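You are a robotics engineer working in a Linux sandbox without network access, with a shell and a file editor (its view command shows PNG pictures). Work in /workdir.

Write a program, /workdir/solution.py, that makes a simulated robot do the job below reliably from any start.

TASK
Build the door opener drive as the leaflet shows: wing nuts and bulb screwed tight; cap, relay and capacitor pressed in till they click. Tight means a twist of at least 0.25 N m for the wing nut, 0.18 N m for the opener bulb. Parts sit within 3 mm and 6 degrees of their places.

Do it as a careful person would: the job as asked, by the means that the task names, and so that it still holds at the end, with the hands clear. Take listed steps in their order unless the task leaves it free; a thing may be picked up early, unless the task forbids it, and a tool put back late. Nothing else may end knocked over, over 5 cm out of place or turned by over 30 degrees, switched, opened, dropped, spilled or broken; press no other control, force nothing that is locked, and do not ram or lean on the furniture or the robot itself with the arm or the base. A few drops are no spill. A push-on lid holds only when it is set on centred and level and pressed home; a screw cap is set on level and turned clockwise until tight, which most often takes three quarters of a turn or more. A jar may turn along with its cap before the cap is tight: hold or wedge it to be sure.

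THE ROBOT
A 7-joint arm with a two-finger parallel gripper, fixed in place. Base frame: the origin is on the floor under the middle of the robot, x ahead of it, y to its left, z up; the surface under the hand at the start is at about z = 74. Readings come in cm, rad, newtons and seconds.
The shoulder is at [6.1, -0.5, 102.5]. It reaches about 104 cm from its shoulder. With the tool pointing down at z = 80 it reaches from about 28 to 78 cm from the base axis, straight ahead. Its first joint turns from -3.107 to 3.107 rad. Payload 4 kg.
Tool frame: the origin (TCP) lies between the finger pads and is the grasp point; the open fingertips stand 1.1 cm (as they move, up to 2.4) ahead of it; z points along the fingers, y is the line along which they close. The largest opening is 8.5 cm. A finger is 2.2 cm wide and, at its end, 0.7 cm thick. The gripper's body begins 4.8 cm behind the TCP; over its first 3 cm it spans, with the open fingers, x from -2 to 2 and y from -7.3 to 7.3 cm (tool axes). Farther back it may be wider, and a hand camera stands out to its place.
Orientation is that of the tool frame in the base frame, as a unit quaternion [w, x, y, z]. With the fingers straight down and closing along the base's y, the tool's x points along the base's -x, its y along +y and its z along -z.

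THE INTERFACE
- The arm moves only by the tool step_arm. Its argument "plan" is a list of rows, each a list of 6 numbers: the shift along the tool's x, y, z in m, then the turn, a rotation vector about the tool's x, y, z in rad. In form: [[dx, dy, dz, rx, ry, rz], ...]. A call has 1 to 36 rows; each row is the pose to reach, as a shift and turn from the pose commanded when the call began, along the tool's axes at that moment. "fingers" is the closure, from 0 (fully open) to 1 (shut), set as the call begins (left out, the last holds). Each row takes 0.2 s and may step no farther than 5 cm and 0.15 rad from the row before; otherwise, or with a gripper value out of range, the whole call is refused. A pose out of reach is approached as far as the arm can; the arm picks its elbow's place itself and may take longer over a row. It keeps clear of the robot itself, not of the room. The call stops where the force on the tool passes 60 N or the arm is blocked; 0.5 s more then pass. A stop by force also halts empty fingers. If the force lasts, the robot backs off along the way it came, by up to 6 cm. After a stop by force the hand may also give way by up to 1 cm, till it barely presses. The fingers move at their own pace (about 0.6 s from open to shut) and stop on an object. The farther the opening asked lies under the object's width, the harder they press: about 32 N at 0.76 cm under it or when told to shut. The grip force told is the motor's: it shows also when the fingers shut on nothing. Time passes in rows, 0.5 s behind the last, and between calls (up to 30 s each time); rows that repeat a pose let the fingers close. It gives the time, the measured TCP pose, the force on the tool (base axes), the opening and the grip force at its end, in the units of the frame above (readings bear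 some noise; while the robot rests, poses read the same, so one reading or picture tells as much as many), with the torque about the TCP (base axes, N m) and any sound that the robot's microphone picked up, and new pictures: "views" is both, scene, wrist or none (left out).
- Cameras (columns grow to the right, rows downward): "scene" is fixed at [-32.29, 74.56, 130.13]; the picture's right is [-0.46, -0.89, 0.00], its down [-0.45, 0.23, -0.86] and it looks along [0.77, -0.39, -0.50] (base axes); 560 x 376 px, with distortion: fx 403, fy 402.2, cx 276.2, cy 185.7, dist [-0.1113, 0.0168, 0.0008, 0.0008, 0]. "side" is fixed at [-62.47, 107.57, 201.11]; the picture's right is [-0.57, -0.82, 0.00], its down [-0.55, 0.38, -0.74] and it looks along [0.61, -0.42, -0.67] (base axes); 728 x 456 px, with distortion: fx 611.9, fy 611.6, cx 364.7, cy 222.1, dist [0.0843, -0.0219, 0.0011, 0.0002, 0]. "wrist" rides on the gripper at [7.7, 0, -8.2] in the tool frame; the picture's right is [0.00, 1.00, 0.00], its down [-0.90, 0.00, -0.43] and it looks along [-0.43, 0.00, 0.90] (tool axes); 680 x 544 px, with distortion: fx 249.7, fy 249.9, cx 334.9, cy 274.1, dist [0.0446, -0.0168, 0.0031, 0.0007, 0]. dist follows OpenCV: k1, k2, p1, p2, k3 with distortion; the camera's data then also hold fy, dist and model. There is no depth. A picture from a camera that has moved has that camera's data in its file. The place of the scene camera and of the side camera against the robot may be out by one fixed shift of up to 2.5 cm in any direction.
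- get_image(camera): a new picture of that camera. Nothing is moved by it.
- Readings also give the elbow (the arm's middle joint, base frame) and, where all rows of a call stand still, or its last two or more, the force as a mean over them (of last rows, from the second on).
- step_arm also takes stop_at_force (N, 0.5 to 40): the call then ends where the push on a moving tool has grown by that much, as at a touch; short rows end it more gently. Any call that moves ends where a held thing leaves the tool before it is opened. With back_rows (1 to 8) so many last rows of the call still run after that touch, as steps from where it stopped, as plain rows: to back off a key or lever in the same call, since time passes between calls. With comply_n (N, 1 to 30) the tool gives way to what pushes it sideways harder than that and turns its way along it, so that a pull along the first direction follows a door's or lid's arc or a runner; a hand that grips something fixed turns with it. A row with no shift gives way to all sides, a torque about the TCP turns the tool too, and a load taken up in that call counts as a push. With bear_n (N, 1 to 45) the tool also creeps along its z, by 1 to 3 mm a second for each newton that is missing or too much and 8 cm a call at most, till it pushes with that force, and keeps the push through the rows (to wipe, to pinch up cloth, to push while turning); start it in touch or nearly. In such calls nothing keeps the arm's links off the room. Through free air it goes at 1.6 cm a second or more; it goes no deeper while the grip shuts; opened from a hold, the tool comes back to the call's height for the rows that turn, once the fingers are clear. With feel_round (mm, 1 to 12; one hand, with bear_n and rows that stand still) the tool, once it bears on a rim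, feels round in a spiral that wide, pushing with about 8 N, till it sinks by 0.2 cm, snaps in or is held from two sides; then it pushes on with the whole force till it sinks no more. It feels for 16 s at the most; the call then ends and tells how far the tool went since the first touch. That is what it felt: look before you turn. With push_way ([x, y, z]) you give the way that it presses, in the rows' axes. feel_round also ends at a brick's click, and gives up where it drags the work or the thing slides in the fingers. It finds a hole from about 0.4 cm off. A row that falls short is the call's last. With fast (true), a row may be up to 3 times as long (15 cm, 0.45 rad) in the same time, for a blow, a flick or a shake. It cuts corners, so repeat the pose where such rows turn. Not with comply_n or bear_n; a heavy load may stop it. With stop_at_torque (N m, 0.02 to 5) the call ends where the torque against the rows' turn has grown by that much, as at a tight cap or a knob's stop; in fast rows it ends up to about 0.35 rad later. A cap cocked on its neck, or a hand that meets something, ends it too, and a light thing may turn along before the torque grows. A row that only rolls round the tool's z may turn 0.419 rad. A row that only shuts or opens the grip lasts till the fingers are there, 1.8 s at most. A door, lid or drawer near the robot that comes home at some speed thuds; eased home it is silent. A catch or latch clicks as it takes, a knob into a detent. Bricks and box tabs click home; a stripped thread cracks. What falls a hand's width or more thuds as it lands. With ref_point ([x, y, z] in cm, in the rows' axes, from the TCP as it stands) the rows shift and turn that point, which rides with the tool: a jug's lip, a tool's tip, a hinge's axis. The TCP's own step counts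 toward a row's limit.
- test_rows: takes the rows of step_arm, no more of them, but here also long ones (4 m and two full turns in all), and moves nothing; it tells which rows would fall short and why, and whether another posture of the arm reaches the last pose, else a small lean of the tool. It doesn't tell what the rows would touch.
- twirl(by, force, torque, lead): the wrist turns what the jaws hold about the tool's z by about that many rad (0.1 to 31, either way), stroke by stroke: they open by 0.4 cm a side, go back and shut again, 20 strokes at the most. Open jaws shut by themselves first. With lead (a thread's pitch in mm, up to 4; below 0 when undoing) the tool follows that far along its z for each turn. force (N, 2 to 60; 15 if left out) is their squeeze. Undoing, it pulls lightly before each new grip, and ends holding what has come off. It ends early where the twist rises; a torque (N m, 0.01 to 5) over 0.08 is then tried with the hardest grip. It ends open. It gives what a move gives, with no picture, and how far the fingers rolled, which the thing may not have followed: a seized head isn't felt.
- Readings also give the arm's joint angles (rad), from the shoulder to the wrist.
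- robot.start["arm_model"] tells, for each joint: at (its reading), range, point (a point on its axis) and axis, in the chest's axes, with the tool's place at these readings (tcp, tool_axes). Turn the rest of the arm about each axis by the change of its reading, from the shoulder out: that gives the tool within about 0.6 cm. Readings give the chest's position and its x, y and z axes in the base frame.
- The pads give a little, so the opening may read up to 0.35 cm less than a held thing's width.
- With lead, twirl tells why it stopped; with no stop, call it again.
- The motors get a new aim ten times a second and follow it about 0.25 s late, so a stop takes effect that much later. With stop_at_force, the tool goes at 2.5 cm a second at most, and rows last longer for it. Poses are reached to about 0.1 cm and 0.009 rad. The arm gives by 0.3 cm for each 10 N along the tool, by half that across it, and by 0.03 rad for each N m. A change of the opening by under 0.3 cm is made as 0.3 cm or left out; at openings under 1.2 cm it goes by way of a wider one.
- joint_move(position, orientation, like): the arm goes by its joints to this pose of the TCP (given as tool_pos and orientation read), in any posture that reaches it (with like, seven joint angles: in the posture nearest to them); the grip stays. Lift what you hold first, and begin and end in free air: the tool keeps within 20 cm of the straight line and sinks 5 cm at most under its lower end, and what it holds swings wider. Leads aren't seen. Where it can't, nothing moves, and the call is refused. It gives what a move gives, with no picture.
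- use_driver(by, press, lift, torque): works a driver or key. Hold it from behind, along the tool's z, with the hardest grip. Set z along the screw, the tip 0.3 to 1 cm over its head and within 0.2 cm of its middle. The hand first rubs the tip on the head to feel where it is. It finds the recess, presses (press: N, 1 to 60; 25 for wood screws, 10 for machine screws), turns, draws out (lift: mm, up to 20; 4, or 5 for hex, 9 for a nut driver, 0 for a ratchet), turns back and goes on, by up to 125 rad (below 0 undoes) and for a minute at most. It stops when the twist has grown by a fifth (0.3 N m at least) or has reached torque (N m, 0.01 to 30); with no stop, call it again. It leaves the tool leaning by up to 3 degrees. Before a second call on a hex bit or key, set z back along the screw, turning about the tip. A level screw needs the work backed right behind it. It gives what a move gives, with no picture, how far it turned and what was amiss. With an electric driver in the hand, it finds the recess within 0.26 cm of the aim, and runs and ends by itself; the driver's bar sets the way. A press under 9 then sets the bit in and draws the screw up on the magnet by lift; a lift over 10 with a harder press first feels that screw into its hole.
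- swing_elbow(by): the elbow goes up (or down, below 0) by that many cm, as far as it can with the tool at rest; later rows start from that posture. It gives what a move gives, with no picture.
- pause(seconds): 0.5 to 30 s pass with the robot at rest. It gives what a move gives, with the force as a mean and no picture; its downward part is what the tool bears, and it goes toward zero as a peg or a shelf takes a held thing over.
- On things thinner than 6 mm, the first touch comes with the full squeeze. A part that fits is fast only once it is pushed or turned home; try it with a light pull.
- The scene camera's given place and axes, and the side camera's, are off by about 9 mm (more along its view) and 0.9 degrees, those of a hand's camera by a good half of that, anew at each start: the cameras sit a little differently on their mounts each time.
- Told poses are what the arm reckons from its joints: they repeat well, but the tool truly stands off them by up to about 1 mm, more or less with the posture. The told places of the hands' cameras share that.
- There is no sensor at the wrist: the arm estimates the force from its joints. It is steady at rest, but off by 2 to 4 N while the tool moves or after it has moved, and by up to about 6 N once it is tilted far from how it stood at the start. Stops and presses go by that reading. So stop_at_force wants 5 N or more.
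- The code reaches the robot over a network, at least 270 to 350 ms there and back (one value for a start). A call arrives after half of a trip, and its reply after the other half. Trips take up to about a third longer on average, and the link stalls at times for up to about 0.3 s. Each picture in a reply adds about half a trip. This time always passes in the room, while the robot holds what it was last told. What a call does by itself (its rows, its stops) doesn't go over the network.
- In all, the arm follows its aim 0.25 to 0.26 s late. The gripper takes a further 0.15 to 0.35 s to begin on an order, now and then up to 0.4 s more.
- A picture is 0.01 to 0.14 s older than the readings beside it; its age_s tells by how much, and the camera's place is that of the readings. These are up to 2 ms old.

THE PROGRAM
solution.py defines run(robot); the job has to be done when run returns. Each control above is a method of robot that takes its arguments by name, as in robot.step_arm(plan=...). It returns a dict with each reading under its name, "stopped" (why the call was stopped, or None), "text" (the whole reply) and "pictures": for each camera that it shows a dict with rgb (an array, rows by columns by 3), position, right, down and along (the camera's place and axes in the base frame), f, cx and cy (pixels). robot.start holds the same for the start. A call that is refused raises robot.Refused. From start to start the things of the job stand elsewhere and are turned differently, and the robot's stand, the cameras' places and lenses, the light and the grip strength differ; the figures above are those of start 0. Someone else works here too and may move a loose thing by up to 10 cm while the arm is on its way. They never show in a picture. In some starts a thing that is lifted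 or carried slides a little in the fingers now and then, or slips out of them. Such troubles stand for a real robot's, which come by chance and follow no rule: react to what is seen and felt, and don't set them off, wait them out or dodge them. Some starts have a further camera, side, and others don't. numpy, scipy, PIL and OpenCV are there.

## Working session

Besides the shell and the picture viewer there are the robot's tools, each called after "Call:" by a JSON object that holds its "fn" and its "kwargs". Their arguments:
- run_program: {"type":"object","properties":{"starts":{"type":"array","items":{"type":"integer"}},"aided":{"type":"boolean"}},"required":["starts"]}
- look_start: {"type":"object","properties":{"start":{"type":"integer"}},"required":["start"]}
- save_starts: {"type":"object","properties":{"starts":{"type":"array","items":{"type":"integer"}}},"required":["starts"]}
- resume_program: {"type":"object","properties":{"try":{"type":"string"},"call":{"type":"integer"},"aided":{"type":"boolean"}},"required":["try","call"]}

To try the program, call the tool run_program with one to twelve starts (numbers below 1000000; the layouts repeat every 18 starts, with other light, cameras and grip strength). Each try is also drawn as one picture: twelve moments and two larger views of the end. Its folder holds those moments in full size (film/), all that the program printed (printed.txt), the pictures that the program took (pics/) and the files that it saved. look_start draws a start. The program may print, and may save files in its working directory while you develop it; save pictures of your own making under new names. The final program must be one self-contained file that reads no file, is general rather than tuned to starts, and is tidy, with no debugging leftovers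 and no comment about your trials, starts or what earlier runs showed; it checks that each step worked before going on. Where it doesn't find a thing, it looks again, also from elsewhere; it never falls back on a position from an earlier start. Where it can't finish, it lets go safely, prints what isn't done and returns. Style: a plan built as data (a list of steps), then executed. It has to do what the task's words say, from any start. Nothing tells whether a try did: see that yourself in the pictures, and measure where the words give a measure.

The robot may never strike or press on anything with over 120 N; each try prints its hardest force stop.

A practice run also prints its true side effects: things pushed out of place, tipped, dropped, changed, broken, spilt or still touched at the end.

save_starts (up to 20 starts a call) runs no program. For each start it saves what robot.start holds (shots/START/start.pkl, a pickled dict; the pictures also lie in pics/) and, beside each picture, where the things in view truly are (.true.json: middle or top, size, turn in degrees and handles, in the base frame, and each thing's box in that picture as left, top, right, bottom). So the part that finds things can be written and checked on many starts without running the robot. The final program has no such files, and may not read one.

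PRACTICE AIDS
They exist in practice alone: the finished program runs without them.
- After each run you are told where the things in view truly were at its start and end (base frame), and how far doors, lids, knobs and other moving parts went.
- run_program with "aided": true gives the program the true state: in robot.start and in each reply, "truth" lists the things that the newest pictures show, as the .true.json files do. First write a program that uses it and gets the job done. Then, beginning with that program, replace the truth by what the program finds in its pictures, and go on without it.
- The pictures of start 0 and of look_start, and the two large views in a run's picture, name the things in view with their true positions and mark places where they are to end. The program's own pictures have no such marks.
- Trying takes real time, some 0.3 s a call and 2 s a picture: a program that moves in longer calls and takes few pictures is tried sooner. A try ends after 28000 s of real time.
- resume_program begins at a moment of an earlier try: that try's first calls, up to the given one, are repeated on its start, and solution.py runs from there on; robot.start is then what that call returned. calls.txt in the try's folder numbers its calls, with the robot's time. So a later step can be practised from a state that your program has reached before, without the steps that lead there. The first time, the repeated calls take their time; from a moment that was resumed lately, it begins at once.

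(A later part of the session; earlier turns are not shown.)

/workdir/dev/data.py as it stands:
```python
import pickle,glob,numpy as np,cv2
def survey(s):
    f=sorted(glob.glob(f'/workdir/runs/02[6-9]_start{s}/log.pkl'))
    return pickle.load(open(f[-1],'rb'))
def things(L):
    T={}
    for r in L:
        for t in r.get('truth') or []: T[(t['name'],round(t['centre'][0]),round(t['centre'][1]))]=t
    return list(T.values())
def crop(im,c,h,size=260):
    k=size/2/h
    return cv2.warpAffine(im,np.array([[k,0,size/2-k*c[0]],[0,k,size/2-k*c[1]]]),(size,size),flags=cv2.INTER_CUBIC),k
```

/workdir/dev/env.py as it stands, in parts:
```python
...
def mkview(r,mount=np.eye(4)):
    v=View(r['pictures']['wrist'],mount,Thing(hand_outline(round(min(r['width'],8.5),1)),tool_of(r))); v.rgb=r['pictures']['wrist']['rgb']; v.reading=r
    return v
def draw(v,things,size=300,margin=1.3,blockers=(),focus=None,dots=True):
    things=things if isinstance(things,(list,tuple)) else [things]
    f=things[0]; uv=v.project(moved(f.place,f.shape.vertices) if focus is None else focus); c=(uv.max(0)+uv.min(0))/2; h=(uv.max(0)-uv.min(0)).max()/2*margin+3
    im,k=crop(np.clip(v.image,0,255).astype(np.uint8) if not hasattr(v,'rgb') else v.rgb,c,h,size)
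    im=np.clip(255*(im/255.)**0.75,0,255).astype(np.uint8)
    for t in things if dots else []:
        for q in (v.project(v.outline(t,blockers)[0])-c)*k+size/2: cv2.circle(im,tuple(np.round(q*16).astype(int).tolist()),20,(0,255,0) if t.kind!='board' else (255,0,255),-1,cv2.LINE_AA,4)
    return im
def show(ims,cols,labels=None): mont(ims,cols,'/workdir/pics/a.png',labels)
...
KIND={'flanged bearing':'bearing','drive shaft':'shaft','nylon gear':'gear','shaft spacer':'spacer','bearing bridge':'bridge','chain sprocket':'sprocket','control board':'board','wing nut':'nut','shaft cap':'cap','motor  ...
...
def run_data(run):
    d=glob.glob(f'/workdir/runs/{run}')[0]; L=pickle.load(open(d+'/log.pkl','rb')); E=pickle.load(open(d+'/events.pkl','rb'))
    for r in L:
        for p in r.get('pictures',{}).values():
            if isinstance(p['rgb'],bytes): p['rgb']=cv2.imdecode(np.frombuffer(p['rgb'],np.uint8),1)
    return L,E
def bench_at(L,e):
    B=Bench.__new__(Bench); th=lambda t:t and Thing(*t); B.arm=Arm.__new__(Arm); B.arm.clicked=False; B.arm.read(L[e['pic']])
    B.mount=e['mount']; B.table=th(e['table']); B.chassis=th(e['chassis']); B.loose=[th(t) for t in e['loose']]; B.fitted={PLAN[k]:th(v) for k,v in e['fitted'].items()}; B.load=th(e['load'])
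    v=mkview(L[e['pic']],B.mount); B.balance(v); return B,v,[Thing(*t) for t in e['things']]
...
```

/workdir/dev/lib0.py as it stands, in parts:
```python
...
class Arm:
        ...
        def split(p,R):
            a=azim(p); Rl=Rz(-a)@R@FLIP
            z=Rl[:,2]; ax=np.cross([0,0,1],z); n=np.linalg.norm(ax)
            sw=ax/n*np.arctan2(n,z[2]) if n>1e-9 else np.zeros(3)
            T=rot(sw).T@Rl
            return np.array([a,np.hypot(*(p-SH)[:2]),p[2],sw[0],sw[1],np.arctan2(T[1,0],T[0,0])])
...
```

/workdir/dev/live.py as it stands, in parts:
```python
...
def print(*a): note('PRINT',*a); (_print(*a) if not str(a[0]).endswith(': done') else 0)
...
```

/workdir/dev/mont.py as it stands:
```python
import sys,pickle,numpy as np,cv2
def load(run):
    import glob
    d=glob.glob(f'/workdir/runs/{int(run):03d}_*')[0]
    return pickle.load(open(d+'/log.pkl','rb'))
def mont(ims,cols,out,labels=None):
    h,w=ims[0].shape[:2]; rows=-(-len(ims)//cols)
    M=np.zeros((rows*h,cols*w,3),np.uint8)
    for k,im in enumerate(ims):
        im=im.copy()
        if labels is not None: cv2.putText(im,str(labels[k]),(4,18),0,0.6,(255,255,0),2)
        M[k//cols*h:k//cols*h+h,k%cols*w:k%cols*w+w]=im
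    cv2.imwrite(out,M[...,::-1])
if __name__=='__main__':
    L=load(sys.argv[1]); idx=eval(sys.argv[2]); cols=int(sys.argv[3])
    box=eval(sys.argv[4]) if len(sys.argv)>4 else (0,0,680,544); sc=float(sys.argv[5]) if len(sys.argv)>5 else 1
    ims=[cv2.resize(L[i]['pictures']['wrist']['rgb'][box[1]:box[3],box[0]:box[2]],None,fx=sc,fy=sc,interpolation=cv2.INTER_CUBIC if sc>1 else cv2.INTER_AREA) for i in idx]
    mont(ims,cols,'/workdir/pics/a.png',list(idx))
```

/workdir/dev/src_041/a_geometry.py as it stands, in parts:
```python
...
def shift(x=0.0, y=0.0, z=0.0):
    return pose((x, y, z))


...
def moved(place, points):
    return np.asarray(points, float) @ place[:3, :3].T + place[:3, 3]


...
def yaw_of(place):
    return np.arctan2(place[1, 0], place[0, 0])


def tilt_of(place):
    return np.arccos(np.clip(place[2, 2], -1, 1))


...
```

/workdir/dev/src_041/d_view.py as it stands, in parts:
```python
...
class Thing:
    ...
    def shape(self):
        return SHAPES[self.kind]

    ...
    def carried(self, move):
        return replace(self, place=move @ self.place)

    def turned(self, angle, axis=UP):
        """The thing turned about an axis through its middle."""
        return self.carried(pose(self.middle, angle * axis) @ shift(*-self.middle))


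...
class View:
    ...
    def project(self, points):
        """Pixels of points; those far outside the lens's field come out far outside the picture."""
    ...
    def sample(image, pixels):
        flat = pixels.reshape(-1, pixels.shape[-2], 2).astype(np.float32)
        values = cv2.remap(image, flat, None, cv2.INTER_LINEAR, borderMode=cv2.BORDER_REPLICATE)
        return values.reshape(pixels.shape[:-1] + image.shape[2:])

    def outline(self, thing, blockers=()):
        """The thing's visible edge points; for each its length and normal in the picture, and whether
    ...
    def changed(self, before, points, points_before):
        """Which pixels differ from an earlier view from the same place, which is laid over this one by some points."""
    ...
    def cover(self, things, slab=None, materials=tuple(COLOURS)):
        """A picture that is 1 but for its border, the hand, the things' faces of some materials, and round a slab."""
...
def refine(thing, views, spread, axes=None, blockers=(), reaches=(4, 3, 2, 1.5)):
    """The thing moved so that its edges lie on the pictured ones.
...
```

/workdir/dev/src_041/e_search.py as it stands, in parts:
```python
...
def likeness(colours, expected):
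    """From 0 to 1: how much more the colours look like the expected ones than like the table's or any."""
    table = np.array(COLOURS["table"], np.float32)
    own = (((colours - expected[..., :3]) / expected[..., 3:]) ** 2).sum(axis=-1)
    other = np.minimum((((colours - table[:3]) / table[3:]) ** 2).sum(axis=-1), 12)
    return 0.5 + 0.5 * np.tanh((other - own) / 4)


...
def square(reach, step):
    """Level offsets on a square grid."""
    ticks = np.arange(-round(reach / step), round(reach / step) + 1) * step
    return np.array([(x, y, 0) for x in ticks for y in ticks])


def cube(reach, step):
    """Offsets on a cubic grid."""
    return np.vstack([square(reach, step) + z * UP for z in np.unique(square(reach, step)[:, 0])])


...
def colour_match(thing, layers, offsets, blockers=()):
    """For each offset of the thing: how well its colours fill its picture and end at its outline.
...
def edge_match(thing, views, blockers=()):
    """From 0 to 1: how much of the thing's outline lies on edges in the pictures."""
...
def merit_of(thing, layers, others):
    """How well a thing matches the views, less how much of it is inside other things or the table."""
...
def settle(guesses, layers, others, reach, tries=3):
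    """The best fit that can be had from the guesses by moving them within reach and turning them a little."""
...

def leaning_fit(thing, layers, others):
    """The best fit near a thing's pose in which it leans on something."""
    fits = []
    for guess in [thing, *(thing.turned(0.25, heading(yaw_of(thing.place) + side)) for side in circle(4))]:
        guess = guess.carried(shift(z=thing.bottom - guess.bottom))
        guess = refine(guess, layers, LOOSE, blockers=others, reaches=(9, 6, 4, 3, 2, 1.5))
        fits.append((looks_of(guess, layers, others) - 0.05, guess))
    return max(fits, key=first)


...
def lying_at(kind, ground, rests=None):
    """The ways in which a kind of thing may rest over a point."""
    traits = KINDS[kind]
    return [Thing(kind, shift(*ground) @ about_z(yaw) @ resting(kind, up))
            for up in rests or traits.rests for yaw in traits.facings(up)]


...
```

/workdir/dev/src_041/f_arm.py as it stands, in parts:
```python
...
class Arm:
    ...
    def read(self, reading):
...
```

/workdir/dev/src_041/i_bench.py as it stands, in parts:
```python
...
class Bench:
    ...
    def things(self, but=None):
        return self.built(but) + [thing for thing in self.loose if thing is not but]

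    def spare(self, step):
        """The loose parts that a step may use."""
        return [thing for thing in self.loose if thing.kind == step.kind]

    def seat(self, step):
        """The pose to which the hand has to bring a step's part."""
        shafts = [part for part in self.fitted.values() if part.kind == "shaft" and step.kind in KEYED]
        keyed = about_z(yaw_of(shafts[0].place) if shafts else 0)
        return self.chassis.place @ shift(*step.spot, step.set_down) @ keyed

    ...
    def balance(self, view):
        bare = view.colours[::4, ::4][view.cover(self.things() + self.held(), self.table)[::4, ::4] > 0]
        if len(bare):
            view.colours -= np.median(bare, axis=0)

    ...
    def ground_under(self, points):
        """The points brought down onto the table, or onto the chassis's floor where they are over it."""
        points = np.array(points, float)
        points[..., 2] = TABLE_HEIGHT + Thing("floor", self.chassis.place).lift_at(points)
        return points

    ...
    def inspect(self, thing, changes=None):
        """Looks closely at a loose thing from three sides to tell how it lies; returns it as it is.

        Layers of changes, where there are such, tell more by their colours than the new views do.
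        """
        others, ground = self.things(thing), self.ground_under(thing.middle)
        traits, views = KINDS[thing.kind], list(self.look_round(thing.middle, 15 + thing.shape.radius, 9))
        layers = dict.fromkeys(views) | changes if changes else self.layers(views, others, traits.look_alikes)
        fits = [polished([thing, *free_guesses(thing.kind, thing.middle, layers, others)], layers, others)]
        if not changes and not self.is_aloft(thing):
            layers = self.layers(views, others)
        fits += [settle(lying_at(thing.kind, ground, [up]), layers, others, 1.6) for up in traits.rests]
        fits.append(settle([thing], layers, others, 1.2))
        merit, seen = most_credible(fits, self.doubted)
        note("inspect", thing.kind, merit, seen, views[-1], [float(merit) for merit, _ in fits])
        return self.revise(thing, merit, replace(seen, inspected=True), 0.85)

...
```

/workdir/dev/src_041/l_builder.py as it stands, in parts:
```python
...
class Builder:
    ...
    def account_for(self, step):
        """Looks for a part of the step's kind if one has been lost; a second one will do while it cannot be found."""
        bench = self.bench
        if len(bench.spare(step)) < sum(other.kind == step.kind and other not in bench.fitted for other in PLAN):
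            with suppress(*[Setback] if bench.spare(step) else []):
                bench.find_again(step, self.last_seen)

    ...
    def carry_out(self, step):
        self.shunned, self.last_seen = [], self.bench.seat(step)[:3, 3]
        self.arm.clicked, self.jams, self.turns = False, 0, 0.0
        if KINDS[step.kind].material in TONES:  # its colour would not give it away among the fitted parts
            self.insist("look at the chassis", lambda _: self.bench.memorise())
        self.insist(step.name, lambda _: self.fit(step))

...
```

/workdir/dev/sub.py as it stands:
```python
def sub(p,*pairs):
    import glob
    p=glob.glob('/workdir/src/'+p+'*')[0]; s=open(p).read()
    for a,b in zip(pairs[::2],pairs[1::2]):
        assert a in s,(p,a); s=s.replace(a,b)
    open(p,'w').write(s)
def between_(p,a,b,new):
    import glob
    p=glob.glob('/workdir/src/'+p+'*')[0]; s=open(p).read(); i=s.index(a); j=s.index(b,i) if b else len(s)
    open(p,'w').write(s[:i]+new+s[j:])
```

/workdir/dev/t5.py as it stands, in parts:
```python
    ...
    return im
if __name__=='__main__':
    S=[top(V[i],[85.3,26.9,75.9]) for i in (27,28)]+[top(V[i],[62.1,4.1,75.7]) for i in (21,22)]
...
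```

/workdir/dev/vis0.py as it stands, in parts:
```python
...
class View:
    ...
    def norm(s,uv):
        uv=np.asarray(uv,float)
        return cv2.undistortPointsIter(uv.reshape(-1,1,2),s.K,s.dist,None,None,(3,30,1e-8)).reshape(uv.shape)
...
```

```bash
cd /workdir && cat > /tmp/w.py <<'E'
exec(open('/workdir/dev/env.py').read())
# w.py run kind pics... : crops round the true place of the lost part
run,name=sys.argv[1:3]; L,E=run_data(run); ims=[]; lab=[]
pics=list(map(int,sys.argv[3].split(',')))
e=[e for e in E if e['pic']==pics[-1]][-1]; B,v,T=bench_at(L,e); print(e['text'])
c=[k for p in pics for k in L[p]['truth'] if KIND.get(k['name'])==name]; k=min(c,key=lambda k:norm(T[0].middle-k['centre'])); print(k, moved(inv(B.chassis.place),k['centre']))
for p in pics:
    v=mkview(L[p],B.mount); ims.append(draw(v,T[0],330,1.0,focus=np.array(k['centre'])+cube(3,3),dots=p>=pics[-3])); lab.append(p)
show(ims,4,lab)
E
python /tmp/w.py 042_start49 spacer 40,41,42,43,44,45,46 && cp pics/a.png pics/b.png; python /tmp/w.py 042_start47 nut 66,67,68,69,70,71,72 && cp pics/a.png pics/c.png;  python /tmp/w.py 042_start50 spacer 40,41,42,43,44,45,46
```

```text
inspect spacer 0.37 <[24.07 39.15 75.5 ] tilt90.0 yaw-50 err[-0.63 -1.05  0.  ] t90 y67.0> pic46 [0.33 0.3  0.37 0.36]
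{'name': 'shaft spacer', 'centre': [24.7, 40.2, 75.5], 'size': [2.2, 2.2, 1.2], 'yaw': 67.0, 'tilt': 90, 'foot_top_z': [74.3, 76.7]} [-6.057 -7.184  1.5  ]
inspect nut 0.42 <[40.56 41.4  75.11] tilt121.0 yaw-6 err[ 0.26  0.9  -0.09] t90 y105.0> pic72 [0.39 0.34 0.36 0.42 0.31 0.4 ]
{'name': 'wing nut', 'centre': [40.3, 40.5, 75.2], 'size': [3.8, 1.8, 2.0], 'yaw': 105.0, 'tilt': 90, 'foot_top_z': [73.7, 76.7]} [-5.012 -0.823  1.2  ]
setback 1Traceback (most recent call last):
  File "/tmp/w.py", line 6, in <module>
    c=[k for p in pics for k in L[p]['truth'] if KIND.get(k['name'])==name]; k=min(c,key=lambda k:norm(T[0].middle-k['centre'])); print(k, moved(inv(B.chassis.place),k['centre']))
                                                                               ~~~^^^^^^^^^^^^^^^^^^^^^^^^^^^^^^^^^^^^^^^^^^^^^^
  File "/tmp/w.py", line 6, in <lambda>
    c=[k for p in pics for k in L[p]['truth'] if KIND.get(k['name'])==name]; k=min(c,key=lambda k:norm(T[0].middle-k['centre'])); print(k, moved(inv(B.chassis.place),k['centre']))
                                                                                                       ~^^^
IndexError: list index out of range
```

View /workdir/pics/b.png

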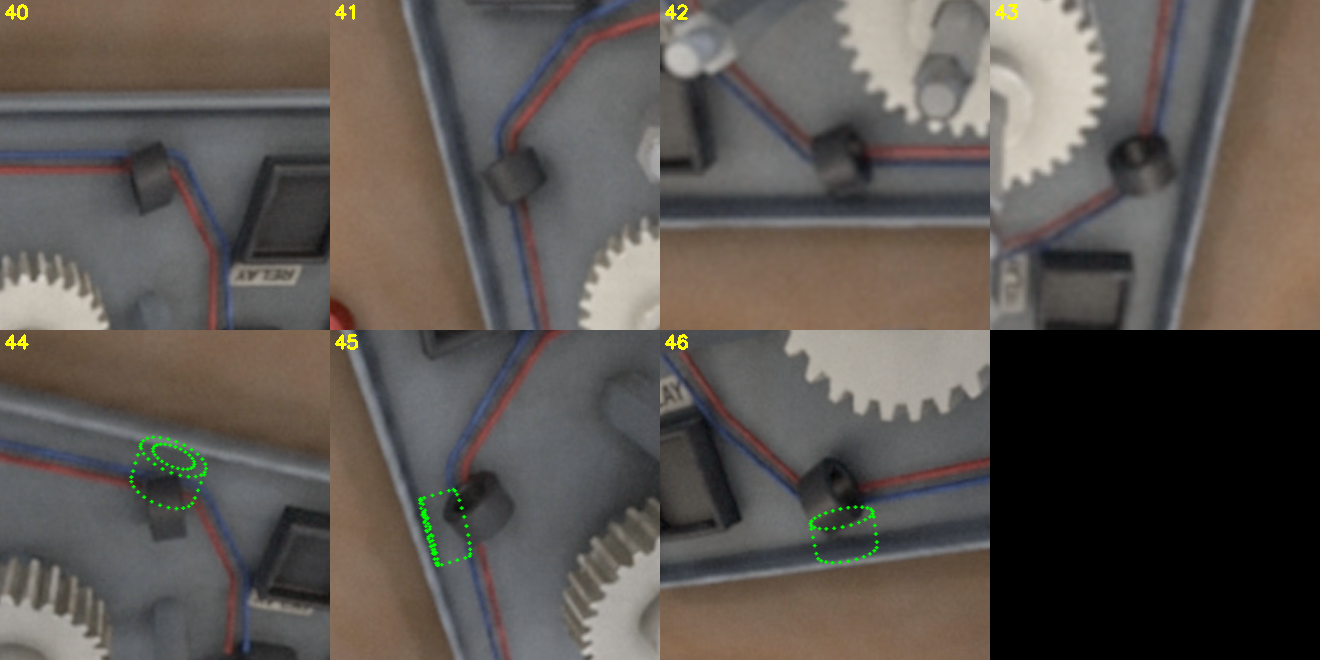

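View /workdir/pics/c.png

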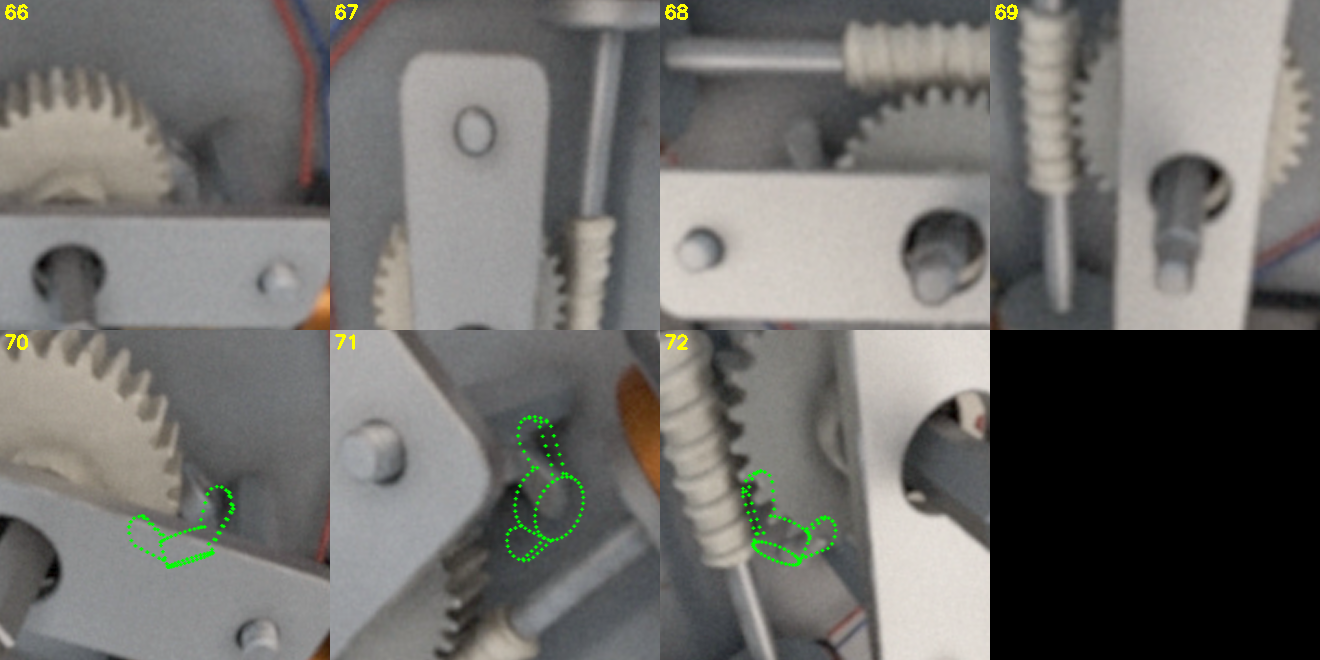

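View /workdir/pics/a.png

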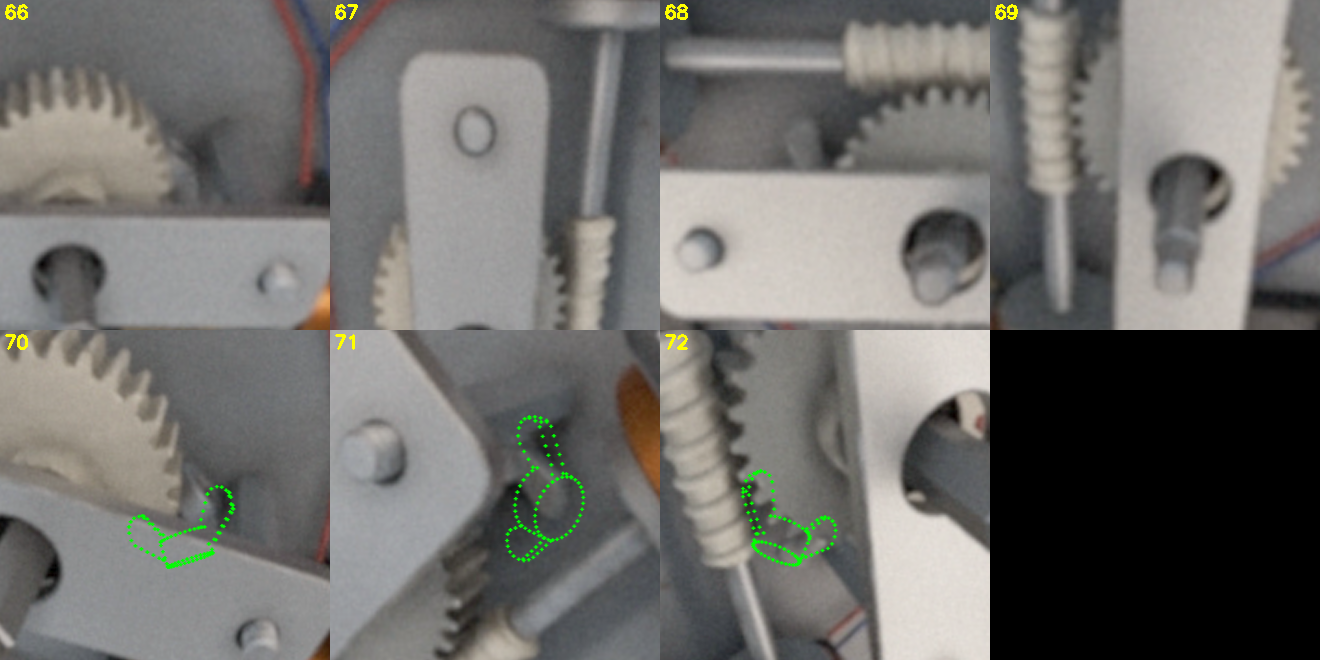

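```bash
cd /workdir && sed -n '/^def colour_match/,/^def right_way_round/p' src/e_search.py; cat > /tmp/c.py <<'E'
exec(open('/workdir/dev/env.py').read())
def case(run,kind,base,new,close):
    L,E=run_data(run)
    e=[e for e in E if e['pic']==close[-1] and e['tag']=='inspect'][0]; B,v,T=bench_at(L,e); B.doubted=[]
    B.loose=[t for t in B.loose if not (t.kind==kind and norm(t.middle-T[0].middle)<4)]
    def view(p):
        v=mkview(L[p],B.mount); B.balance(v); return v
    layers={}; plane=square(8,8)+1.5*UP
    for a,b in zip(base,new):
        v,before=view(b),view(a); layers[v]=np.dstack([v.colours,v.cover(B.things()[2:],B.table,KINDS[kind].look_alikes)])
        same=~v.changed(before,moved(B.chassis.place,plane),moved(B.chassis.place,plane)); layers[v][same,:3]=COLOURS['table'][:3]
    c=[k for p in new+close for k in L[p]['truth'] if KIND.get(k['name'])==kind]; k=min(c,key=lambda k:norm(T[0].middle-k['centre']))
    return B,layers,[view(p) for p in close],k,T[0]
def showlayers(layers,k,kind):
    ims=[]
    for v,l in layers.items():
        uv=v.project(np.array(k['centre'])+cube(3,3)); c=(uv.max(0)+uv.min(0))/2; h=(uv.max(0)-uv.min(0)).max()/2
        like=likeness(l[...,:3],np.array(COLOURS[KINDS[kind].material],np.float32))
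        im=np.dstack([like*255,like*255,255*(l[...,3]==0)+like*0]).astype(np.uint8); ims.append(crop(im,c,h,300)[0])
    return ims
if __name__=='__main__':
    B,layers,close,k,T=case('042_start49','spacer',[31,32,33,34],[40,41,42,43],[44,45,46])
    show(showlayers(layers,k,'spacer'),4)
    others=B.things(); both=dict.fromkeys(close)|layers
    for g in lying_at('spacer',B.ground_under(k['centre']),[KINDS['spacer'].rests[1]])[:12]:
        r=refine(g,both,FLAT,blockers=others)
        print(round(np.degrees(yaw_of(g.place))),colour_match(g,layers,np.zeros((1,3)),others),round(edge_match(g,both,others),2),round(merit_of(r,both,others),2),r.middle)
    for v,l in layers.items(): print(v.sample(v.colours,v.project(np.array([k['centre']]))[None]))
E
grep -n "pic3[0-9]" runs/042_start49/log.txt | head -3 | cut -c1-150; python /tmp/c.py
```

```text
def colour_match(thing, layers, offsets, blockers=()):
    """For each offset of the thing: how well its colours fill its picture and end at its outline.

    The layers map views to their colours with, as a fourth channel, the pixels that count;
    or to None, if only a view's edges are of use.
    """
    sums = np.zeros((2, 2, len(offsets))) + [[[0], [1e-3]]]
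    for view, layer in layers.items():
        points, colours, area = view.surface(thing, blockers)
        if layer is None or len(points) < 10:
            continue
        pixels = view.project(points)
        hull = cv2.convexHull(view.project(moved(thing.place, thing.shape.vertices)).astype(np.float32))[:, 0]
        hull = np.vstack([hull, hull[:1]])
        along = np.concatenate([[0], np.cumsum(norm(np.diff(hull, axis=0), axis=1))])
        ring = np.column_stack([np.interp(circle(40) / 2 / pi * along[-1], along, axis) for axis in hull.T])
        ring += unit(np.roll(ring, -1, axis=0) - np.roll(ring, 1, axis=0))[:, ::-1] * (1, -1) * (2 + 0.06 * area ** 0.5)
        nearest = norm(ring[:, None] - pixels, axis=2).argmin(axis=1)
        slides = (view.project(thing.middle + offsets) - view.project(thing.middle))[:, None]
        for k, (spots, expected) in enumerate(((pixels, colours), (ring, colours[nearest]))):
            samples = view.sample(layer, spots + slides)
            weights = samples[..., 3] * area / len(spots)
            alike = (weights * likeness(samples[..., :3], expected)).sum(axis=1)
            sums[k] += alike, 0.9 * weights.sum(axis=1) + 0.1 * area
    inside, outside = sums[:, 0] / sums[:, 1]
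    return inside - 0.7 * outside


def edge_match(thing, views, blockers=()):
    """From 0 to 1: how much of the thing's outline lies on edges in the pictures."""
    found, total = 0.0, 20.0
    for view in views:
        points, lengths, normals, signs = view.outline(thing, blockers)
        if len(points):
            offsets, strength = view.edge_offsets(view.project(points), normals, signs, 1.5)
            found += lengths @ (np.exp(-offsets ** 2 / 1.5) * strength / (strength + 4))
            total += lengths.sum()
    return found / total


def is_there(thing, view, share, blockers=()):
    """Whether the picture has the thing's colours and a share of its usual outline where it is thought to be."""
    points, colours, _ = view.surface(thing, blockers)
    return (len(points) > 0 and likeness(view.sample(view.colours, view.project(points)), colours).mean() > 0.4
            and edge_match(thing, [view], blockers) > share * KINDS[thing.kind].clarity)


def right_way_round(board, view):
58: 114    333 fitted gear 0.48 <[31.74 40.79 78.37] tilt0.6 yaw-102 err[ 0.14 -0.11 -0.13] t0 y-164.0> pic30 [-0.01  0.02 -0.04]
65: 130    380 sight spacer 0.81 <[11.49 42.08 74.57] tilt0.0 yaw10 err[ 0.09 -0.02 -0.03] t0 y-90.0> pic35
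68: 138    399 load 0.51 <[31.7  40.6  88.52] tilt0.3 yaw-90 err[ 0.1  -0.1  -0.08] t0 y154.0> pic36 [-0.14 -0.02  0.08] [0.1 0.4 0. ]
0 [0.406] 0.2 0.31 [24.785 40.219 75.5  ]
15 [0.421] 0.22 0.32 [24.782 40.254 75.5  ]
30 [0.448] 0.21 0.32 [24.776 40.314 75.5  ]
45 [0.474] 0.23 0.43 [24.812 40.168 75.5  ]
60 [0.507] 0.28 0.44 [24.819 40.174 75.5  ]
75 [0.51] 0.3 0.44 [24.818 40.176 75.5  ]
90 [0.466] 0.25 0.43 [24.807 40.191 75.5  ]
105 [0.458] 0.24 0.33 [24.685 40.143 75.5  ]
120 [0.465] 0.25 0.33 [24.767 40.162 75.5  ]
135 [0.427] 0.22 0.33 [24.769 40.164 75.5  ]
150 [0.408] 0.2 0.3 [24.702 40.126 75.5  ]
165 [0.406] 0.18 0.29 [24.795 40.246 75.5  ]
[[[-0.256 -0.454 -0.012]]]
[[[-0.512 -0.518  0.007]]]
[[[-0.345 -0.497 -0.01 ]]]
[[[-0.416 -0.459 -0.008]]]
```

View /workdir/pics/a.png

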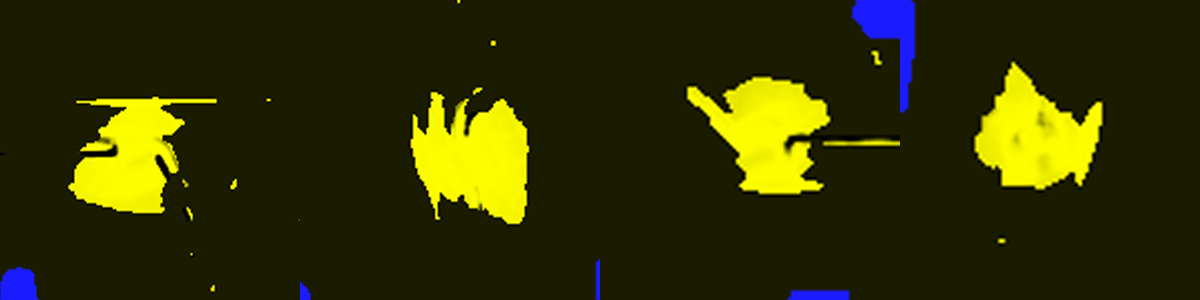

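```bash
cd /workdir && python - <<'E'
exec(open('dev/sub.py').read())
sub('e_','''def leaning_fit(thing, layers, others):''','''def jogged(fit, layers, others, rounds=50):
    """The best fit that is reached from a resting one by shifting and turning it on its ground."""
    size = fit[1].shape.radius
    for x, y, turn in np.random.default_rng(0).normal(0, (0.5, 0.5, 1.2 / size), (rounds, 3)):
        guess = refine(fit[1].turned(turn).carried(shift(x, y)), layers, FLAT, blockers=others, reaches=(4, 2.5, 1.5))
        fit = max(fit, (merit_of(guess, layers, others), guess), key=first)
    return fit


def leaning_fit(thing, layers, others):''')
sub('i_','''        fits += [settle(lying_at(thing.kind, ground, [up]), layers, others, 1.6) for up in traits.rests]
        fits.append(settle([thing], layers, others, 1.2))
''','''        at_rest = [settle(lying_at(thing.kind, ground, [up]), layers, others, 1.6) for up in traits.rests]
        if changes:  # shadows count among them, and draw a fit by colours aside
            at_rest = [jogged(fit, layers, others) for fit in at_rest]
        fits += [*at_rest, settle([thing], layers, others, 1.2)]
''')
sub('i_','''    def seat(self, step):
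        """The pose to which''','''    def lacks(self, step):
        """Whether a part of the step's kind has been lost."""
        return len(self.spare(step)) < sum(other.kind == step.kind and other not in self.fitted for other in PLAN)

    def seat(self, step):
        """The pose to which''')
sub('l_','''        if len(bench.spare(step)) < sum(other.kind == step.kind and other not in bench.fitted for other in PLAN):
''','''        if bench.lacks(step):
''','''        if KINDS[step.kind].material in TONES:  # its colour would not give it away among the fitted parts
            self.insist''','''        # An uncoloured part that falls in among the fitted ones shows only against a recent baseline.
        if KINDS[step.kind].material in TONES and not self.bench.lacks(step):
            self.insist''')
E
cat > /tmp/c2.py <<'E'
__name__='x'
exec(open('/tmp/c.py').read())
for args in [('042_start49','spacer',[31,32,33,34],[40,41,42,43],[44,45,46]),('042_start47','nut',[57,58,59,60],[66,67,68,69],[70,71,72]),('042_start50','spacer',[31,32,33,34],[40,41,42,43],[44,45,46]),('042_start47','spacer',[31,32,33,34],[40,41,42,43],[44,45,46])]:
    B,layers,close,k,T=case(*args); others=B.things(); both=dict.fromkeys(close)|layers; print(args[:2],k['tilt'],k['yaw'])
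    for up in KINDS[args[1]].rests:
        f=settle(lying_at(args[1],B.ground_under(T.middle),[up]),both,others,1.6); t0=time.time(); g=jogged(f,both,others)
        print('  ',round(np.degrees(tilt_of(f[1].place))),round(f[0],2),f[1].middle-k['centre'],'->',round(g[0],2),g[1].middle-k['centre'],round(np.degrees(yaw_of(g[1].place))),round(time.time()-t0,1))
E
python /tmp/c2.py
```

```text
('042_start49', 'spacer') 90 67.0
   0 0.29 [-0.717 -0.78  -0.53 ] -> 0.36 [ 0.497  0.669 -0.53 ] -156 3.7
   90 0.38 [-0.803 -0.867  0.   ] -> 0.38 [-0.803 -0.867  0.   ] 134 4.1
('042_start47', 'nut') 90 105.0
   0 0.35 [-0.137  0.982  0.18 ] -> 0.35 [-0.137  0.982  0.18 ] 27 5.1
   121 0.38 [ 0.151  0.805 -0.094] -> 0.43 [ 0.931  0.751 -0.094] -18 5.0
   180 0.34 [1.102 0.257 0.18 ] -> 0.35 [1.173 0.23  0.18 ] 111 4.9
   90 0.38 [0.891 0.705 0.09 ] -> 0.38 [0.891 0.705 0.09 ] -29 5.0
('042_start50', 'spacer') 180 158.0
   0 0.37 [ 0.342  0.255 -0.03 ] -> 0.48 [-0.07  -0.071 -0.03 ] -9 4.5
   90 0.35 [0.67  0.516 0.5  ] -> 0.37 [0.543 0.387 0.5  ] -180 4.0
('042_start47', 'spacer') 180 -67.0
   0 0.53 [-0.086  0.088 -0.03 ] -> 0.54 [-0.088  0.084 -0.03 ] -61 4.6
   90 0.37 [-0.173 -0.143  0.5  ] -> 0.37 [-0.173 -0.143  0.5  ] -32 4.6
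```

```bash
cd /workdir && python - <<'E'
exec(open('dev/sub.py').read())
between_('e_','def jogged(','def leaning_fit(','''def combed(guesses, layers, others, tries=6):
    """The best fit near the guesses, from a fine search by outline as well as by colours."""
    offsets, scored = square(1.5, 0.15), []
    for guess in guesses:
        scores = colour_match(guess, layers, offsets, others) + 2 * outline_match(guess, layers, offsets, others)
        scored.append((scores.max(), guess.carried(shift(*offsets[scores.argmax()]))))
    fits = (refine(guess, layers, FLAT, blockers=others, reaches=(3, 2, 1.5))
            for _, guess in sorted(scored, key=first, reverse=True)[:tries])
    return max(((merit_of(fit, layers, others), replace(fit, views=tuple(layers))) for fit in fits), key=first)


''')
sub('e_','''def is_there(''','''def outline_match(thing, views, offsets, blockers):
    """For each offset of the thing: roughly how much of its outline runs along edges in the pictures."""
    found, total = np.zeros(len(offsets)), 20.0
    for view in views:
        points, lengths, normals, signs = view.outline(thing, blockers)
        if len(points):
            pixels = view.project(points) + (view.project(thing.middle + offsets) - view.project(thing.middle))[:, None]
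            change = view.sample(view.image, pixels + 1.2 * normals) - view.sample(view.image, pixels - 1.2 * normals)
            strength = norm(change, axis=2) * (change.sum(axis=2) * signs >= 0)
            found += strength / (strength + 8) @ lengths
            total += lengths.sum()
    return found / total


def is_there(''')
sub('i_','''        at_rest = [settle(lying_at(thing.kind, ground, [up]), layers, others, 1.6) for up in traits.rests]
        if changes:  # shadows count among them, and draw a fit by colours aside
            at_rest = [jogged(fit, layers, others) for fit in at_rest]
        fits += [*at_rest, settle([thing], layers, others, 1.2)]
''','''        fits += [settle(lying_at(thing.kind, ground, [up]), layers, others, 1.6) for up in traits.rests]
        fits.append(settle([thing], layers, others, 1.2))
        if changes:  # shadows count among them, and draw a fit by colours aside
            fits += [combed(lying_at(thing.kind, ground, [up]), layers, others) for up in traits.rests]
''')
s=open('/tmp/c2.py').read().replace("g=jogged(f,both,others)","g=combed(lying_at(args[1],B.ground_under(T.middle),[up]),both,others)")
open('/tmp/c2.py','w').write(s)
E
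python /tmp/c2.py
```

```text
('042_start49', 'spacer') 90 67.0
   0 0.29 [-0.717 -0.78  -0.53 ] -> 0.35 [ 0.134  0.431 -0.53 ] 0 0.2
   90 0.38 [-0.803 -0.867  0.   ] -> 0.44 [ 0.109 -0.019  0.   ] -114 1.9
('042_start47', 'nut') 90 105.0
   0 0.35 [-0.137  0.982  0.18 ] -> 0.33 [-0.203  0.718  0.18 ] 17 1.4
   121 0.38 [ 0.151  0.805 -0.094] -> 0.44 [ 0.922  0.726 -0.094] -19 1.9
   180 0.34 [1.102 0.257 0.18 ] -> 0.33 [1.256 0.68  0.18 ] 122 1.2
   90 0.38 [0.891 0.705 0.09 ] -> 0.38 [0.879 0.717 0.09 ] -29 1.9
('042_start50', 'spacer') 180 158.0
   0 0.37 [ 0.342  0.255 -0.03 ] -> 0.47 [-0.07  -0.071 -0.03 ] 1 0.1
   90 0.35 [0.67  0.516 0.5  ] -> 0.37 [0.432 0.052 0.5  ] -166 1.8
('042_start47', 'spacer') 180 -67.0
   0 0.53 [-0.086  0.088 -0.03 ] -> 0.54 [-0.086  0.085 -0.03 ] 0 0.2
   90 0.37 [-0.173 -0.143  0.5  ] -> 0.37 [-0.171 -0.141  0.5  ] -31 1.8
```

```bash
cd /workdir && python dev/build.py && cat > solution.py <<'E'
RESUME=None; STOP=None
exec(open('/workdir/dev/live.py').read())
E
```

```text
used once: []
lines 2486 long: []
```

Call:
{"fn": "run_program", "kwargs": {"starts": [53,54,55,56], "aided": true}}

```text
start 53: the program ran to its end; ended at 1640 s after 640 calls; force stops 0; side effects: none; picture: runs/044_start53/film.png
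truly, at the start (base frame, cm): flanged bearing middle [17.2, 57.8, 75.0], turned -169.0 degrees; flanged bearing middle [24.9, 56.7, 75.0], turned -62.0 degrees; drive shaft middle [30.7, 66.1, 80.4], turned -45.0 degrees; nylon gear middle [39.2, 78.0, 75.6], turned -162.0 degrees; shaft spacer middle [6.5, 66.2, 74.6], turned -171.0 degrees; bearing bridge middle [17.3, 70.4, 75.3], turned 45.0 degrees; chain sprocket middle [58.6, -0.7, 74.8], turned -130.0 degrees; control board middle [65.4, 14.2, 74.8], turned 45.0 degrees; wing nut middle [59.8, 46.8, 75.0], turned -83.0 degrees; wing nut middle [35.8, 25.3, 75.0], turned 82.0 degrees; shaft cap middle [43.6, 19.0, 74.8], turned 179.0 degrees; motor capacitor middle [76.1, 36.3, 75.7], turned -56.0 degrees; motor relay middle [45.5, 13.6, 75.5], turned -162.0 degrees; opener bulb middle [71.5, 8.2, 75.9], turned -165.0 degrees; opener chassis middle [41.0, 41.0, 78.6], turned -45.0 degrees
truly, at the end (base frame, cm): flanged bearing middle [38.7, 40.9, 75.8], turned 14.0 degrees; flanged bearing middle [38.7, 40.9, 82.4], turned -79.0 degrees; drive shaft middle [38.7, 40.9, 80.4], turned 135.0 degrees; nylon gear middle [38.7, 40.9, 78.5], turned 15.0 degrees; shaft spacer middle [38.7, 40.9, 80.7], turned -88.0 degrees; bearing bridge middle [38.7, 40.9, 82.2], turned -45.0 degrees; chain sprocket middle [38.7, 41.0, 84.3], turned 15.0 degrees; control board middle [45.6, 45.7, 77.9], turned -45.0 degrees; wing nut middle [42.8, 36.7, 83.6], turned 107.0 degrees; wing nut middle [34.5, 44.9, 83.6], turned -105.0 degrees; shaft cap middle [38.7, 40.9, 86.0], turned 159.0 degrees; motor capacitor middle [45.4, 29.3, 77.5], turned -34.0 degrees; motor relay middle [28.3, 45.6, 76.5], turned -135.0 degrees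; opener bulb middle [52.5, 35.9, 79.4], turned 112.0 degrees; opener chassis middle [41.0, 41.0, 78.6], turned -45.0 degrees; leaflet middle [63.9, 63.7, 87.3], turned -41.0 degrees
calls 640 pics 114 clock 1640.3 real 1076 MB 354

start 54: the program ran to its end; ended at 1529 s after 612 calls; force stops 0; side effects: none; picture: runs/044_start54/film.png
truly, at the start (base frame, cm): flanged bearing middle [27.2, 35.0, 75.0], turned 139.0 degrees; flanged bearing middle [30.5, 53.8, 75.0], turned -141.0 degrees; drive shaft middle [34.3, 62.6, 80.4], turned -45.0 degrees; nylon gear middle [22.2, 48.1, 75.6], turned -57.0 degrees; shaft spacer middle [25.9, 56.7, 74.6], turned -46.0 degrees; bearing bridge middle [20.8, 66.8, 75.3], turned 45.0 degrees; chain sprocket middle [86.0, 23.8, 74.8], turned 173.0 degrees; control board middle [76.5, 38.7, 74.8], turned 48.0 degrees; wing nut middle [73.8, 9.5, 75.0], turned -16.0 degrees; wing nut middle [62.0, 6.1, 75.0], turned -3.0 degrees; shaft cap middle [56.1, 14.5, 74.8], turned 127.0 degrees; motor capacitor middle [38.2, 22.2, 75.7], turned 173.0 degrees; motor relay middle [52.5, 6.6, 75.5], turned 165.0 degrees; opener bulb middle [46.3, 15.0, 75.9], turned -107.0 degrees; opener chassis middle [44.5, 37.5, 78.6], turned -45.0 degrees
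truly, at the end (base frame, cm): flanged bearing middle [42.2, 37.3, 75.8], turned 56.0 degrees; flanged bearing middle [42.3, 37.3, 82.4], turned 36.0 degrees; drive shaft middle [42.3, 37.3, 80.4], turned -41.0 degrees; nylon gear middle [42.2, 37.3, 78.5], turned 79.0 degrees; shaft spacer middle [42.3, 37.3, 80.7], turned -174.0 degrees; bearing bridge middle [42.3, 37.3, 82.2], turned 135.0 degrees; chain sprocket middle [42.3, 37.3, 84.3], turned -99.0 degrees; control board middle [49.2, 42.1, 77.9], turned -45.0 degrees; wing nut middle [46.3, 33.2, 83.6], turned 101.0 degrees; wing nut middle [38.1, 41.4, 83.6], turned 129.0 degrees; shaft cap middle [42.3, 37.4, 86.0], turned -41.0 degrees; motor capacitor middle [48.9, 25.8, 77.5], turned 1.0 degrees; motor relay middle [31.8, 42.0, 76.5], turned -45.0 degrees; opener bulb middle [56.1, 32.3, 79.4], turned 107.0 degrees; opener chassis middle [44.5, 37.5, 78.6], turned -45.0 degrees; leaflet middle [59.6, 65.1, 87.3], turned -61.0 degrees
upper bearing: the fingers closed to 0.00 cm instead of 2.72 cm
calls 609 pics 113 clock 1528.4 real 992 MB 387

start 55: the program ran to its end; ended at 1430 s after 581 calls; force stops 0; side effects: none; picture: runs/044_start55/film.png
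truly, at the start (base frame, cm): flanged bearing middle [74.4, 5.6, 75.0], turned 109.0 degrees; flanged bearing middle [66.1, 1.9, 75.0], turned 13.0 degrees; drive shaft middle [80.3, -16.6, 80.4], turned -135.0 degrees; nylon gear middle [52.6, -4.1, 75.6], turned -117.0 degrees; shaft spacer middle [67.4, -7.0, 74.6], turned 91.0 degrees; bearing bridge middle [84.5, -3.2, 75.3], turned -45.0 degrees; chain sprocket middle [25.5, -34.4, 74.8], turned 76.0 degrees; control board middle [33.8, -55.2, 75.1], turned -59.0 degrees; wing nut middle [20.3, -55.0, 75.0], turned -113.0 degrees; wing nut middle [47.8, -56.8, 75.0], turned -123.0 degrees; shaft cap middle [38.0, -22.0, 74.8], turned -101.0 degrees; motor capacitor middle [22.9, -61.5, 75.7], turned -123.0 degrees; motor relay middle [40.1, -64.5, 75.5], turned 94.0 degrees; opener bulb middle [35.1, -41.3, 75.9], turned -154.0 degrees; opener chassis middle [55.2, -26.9, 78.6], turned -135.0 degrees
truly, at the end (base frame, cm): flanged bearing middle [55.0, -24.6, 82.4], turned -166.0 degrees; flanged bearing middle [54.9, -24.6, 75.8], turned 158.0 degrees; drive shaft middle [55.0, -24.6, 80.4], turned -18.0 degrees; nylon gear middle [55.0, -24.6, 78.5], turned -137.0 degrees; shaft spacer middle [55.0, -24.6, 80.7], turned 103.0 degrees; bearing bridge middle [55.0, -24.6, 82.2], turned -135.0 degrees; chain sprocket middle [55.1, -24.6, 84.3], turned -78.0 degrees; control board middle [59.8, -31.5, 77.9], turned -134.0 degrees; wing nut middle [59.0, -20.4, 83.6], turned -20.0 degrees; wing nut middle [50.8, -28.6, 83.6], turned -7.0 degrees; shaft cap middle [55.1, -24.5, 86.0], turned 134.0 degrees; motor capacitor middle [43.4, -31.2, 77.5], turned 137.0 degrees; motor relay middle [59.7, -14.1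, 76.5], turned 136.0 degrees; opener bulb middle [50.0, -38.4, 79.4], turned 15.0 degrees; opener chassis middle [55.1, -26.8, 78.6], turned -135.0 degrees; leaflet middle [78.6, -45.5, 87.3], turned -147.0 degrees
calls 580 pics 109 clock 1430.3 real 926 MB 355

start 56: the program ran to its end; ended at 1546 s after 595 calls; force stops 0; side effects: none; picture: runs/044_start56/film.png
truly, at the start (base frame, cm): flanged bearing middle [67.5, -3.0, 75.0], turned 120.0 degrees; flanged bearing middle [41.7, -11.2, 75.0], turned -161.0 degrees; drive shaft middle [73.2, -16.6, 80.4], turned -135.0 degrees; nylon gear middle [68.9, 9.0, 75.6], turned -48.0 degrees; shaft spacer middle [49.2, -4.0, 74.6], turned -37.0 degrees; bearing bridge middle [77.4, -3.2, 75.3], turned -45.0 degrees; chain sprocket middle [40.0, -73.5, 74.8], turned 39.0 degrees; control board middle [36.7, -54.6, 75.8], turned -143.0 degrees; wing nut middle [28.7, -26.7, 75.0], turned 18.0 degrees; wing nut middle [48.4, -46.9, 75.0], turned -137.0 degrees; shaft cap middle [33.7, -46.6, 74.8], turned 94.0 degrees; motor capacitor middle [23.0, -38.1, 75.7], turned -166.0 degrees; motor relay middle [7.9, -55.4, 75.5], turned -89.0 degrees; opener bulb middle [11.1, -35.6, 75.9], turned 149.0 degrees; opener chassis middle [48.1, -26.9, 78.6], turned -135.0 degrees; leaflet middle [61.7, -55.4, 87.3], turned -131.0 degrees
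truly, at the end (base frame, cm): flanged bearing middle [48.0, -24.6, 82.4], turned -116.0 degrees; flanged bearing middle [47.9, -24.5, 75.8], turned -1.0 degrees; drive shaft middle [47.9, -24.6, 80.4], turned -129.0 degrees; nylon gear middle [47.9, -24.6, 78.5], turned 170.0 degrees; shaft spacer middle [47.9, -24.6, 80.7], turned 16.0 degrees; bearing bridge middle [47.9, -24.6, 82.2], turned -135.0 degrees; chain sprocket middle [48.0, -24.6, 84.3], turned 55.0 degrees; control board middle [52.8, -31.5, 77.9], turned -135.0 degrees; wing nut middle [52.0, -20.4, 83.6], turned -151.0 degrees; wing nut middle [43.8, -28.6, 83.6], turned 76.0 degrees; shaft cap middle [48.0, -24.6, 86.0], turned 76.0 degrees; motor capacitor middle [36.4, -31.3, 77.5], turned -89.0 degrees; motor relay middle [52.6, -14.1, 76.5], turned -135.0 degrees; opener bulb middle [42.9, -38.4, 79.4], turned 8.0 degrees; opener chassis middle [48.1, -26.9, 78.6], turned -135.0 degrees
calls 595 pics 110 clock 1545.5 real 1012 MB 369
```

Call:
{"fn": "save_starts", "kwargs": {"starts": [101,257,613,1009,2222,4801,7777,12345,23456,38001,54321,77002,100003,151515,222229,345678,456791,600011,765432,999998]}}

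```text
shots/101: start.pkl, pics/000_scene.true.json, pics/000_wrist.true.json, pics/000_side.true.json
shots/257: start.pkl, pics/000_scene.true.json, pics/000_wrist.true.json, pics/000_side.true.json
shots/613: start.pkl, pics/000_scene.true.json, pics/000_wrist.true.json, pics/000_side.true.json
shots/1009: start.pkl, pics/000_scene.true.json, pics/000_wrist.true.json, pics/000_side.true.json
shots/2222: start.pkl, pics/000_scene.true.json, pics/000_wrist.true.json, pics/000_side.true.json
shots/4801: start.pkl, pics/000_scene.true.json, pics/000_wrist.true.json, pics/000_side.true.json
shots/7777: start.pkl, pics/000_scene.true.json, pics/000_wrist.true.json, pics/000_side.true.json
shots/12345: start.pkl, pics/000_scene.true.json, pics/000_wrist.true.json, pics/000_side.true.json
shots/23456: start.pkl, pics/000_scene.true.json, pics/000_wrist.true.json, pics/000_side.true.json
shots/38001: start.pkl, pics/000_scene.true.json, pics/000_wrist.true.json, pics/000_side.true.json
shots/54321: start.pkl, pics/000_scene.true.json, pics/000_wrist.true.json, pics/000_side.true.json
shots/77002: start.pkl, pics/000_scene.true.json, pics/000_wrist.true.json, pics/000_side.true.json
shots/100003: start.pkl, pics/000_scene.true.json, pics/000_wrist.true.json, pics/000_side.true.json
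shots/151515: start.pkl, pics/000_scene.true.json, pics/000_wrist.true.json, pics/000_side.true.json
shots/222229: start.pkl, pics/000_scene.true.json, pics/000_wrist.true.json, pics/000_side.true.json
shots/345678: start.pkl, pics/000_scene.true.json, pics/000_wrist.true.json, pics/000_side.true.json
shots/456791: start.pkl, pics/000_scene.true.json, pics/000_wrist.true.json, pics/000_side.true.json
shots/600011: start.pkl, pics/000_scene.true.json, pics/000_wrist.true.json, pics/000_side.true.json
shots/765432: start.pkl, pics/000_scene.true.json, pics/000_wrist.true.json, pics/000_side.true.json
shots/999998: start.pkl, pics/000_scene.true.json, pics/000_wrist.true.json, pics/000_side.true.json
```

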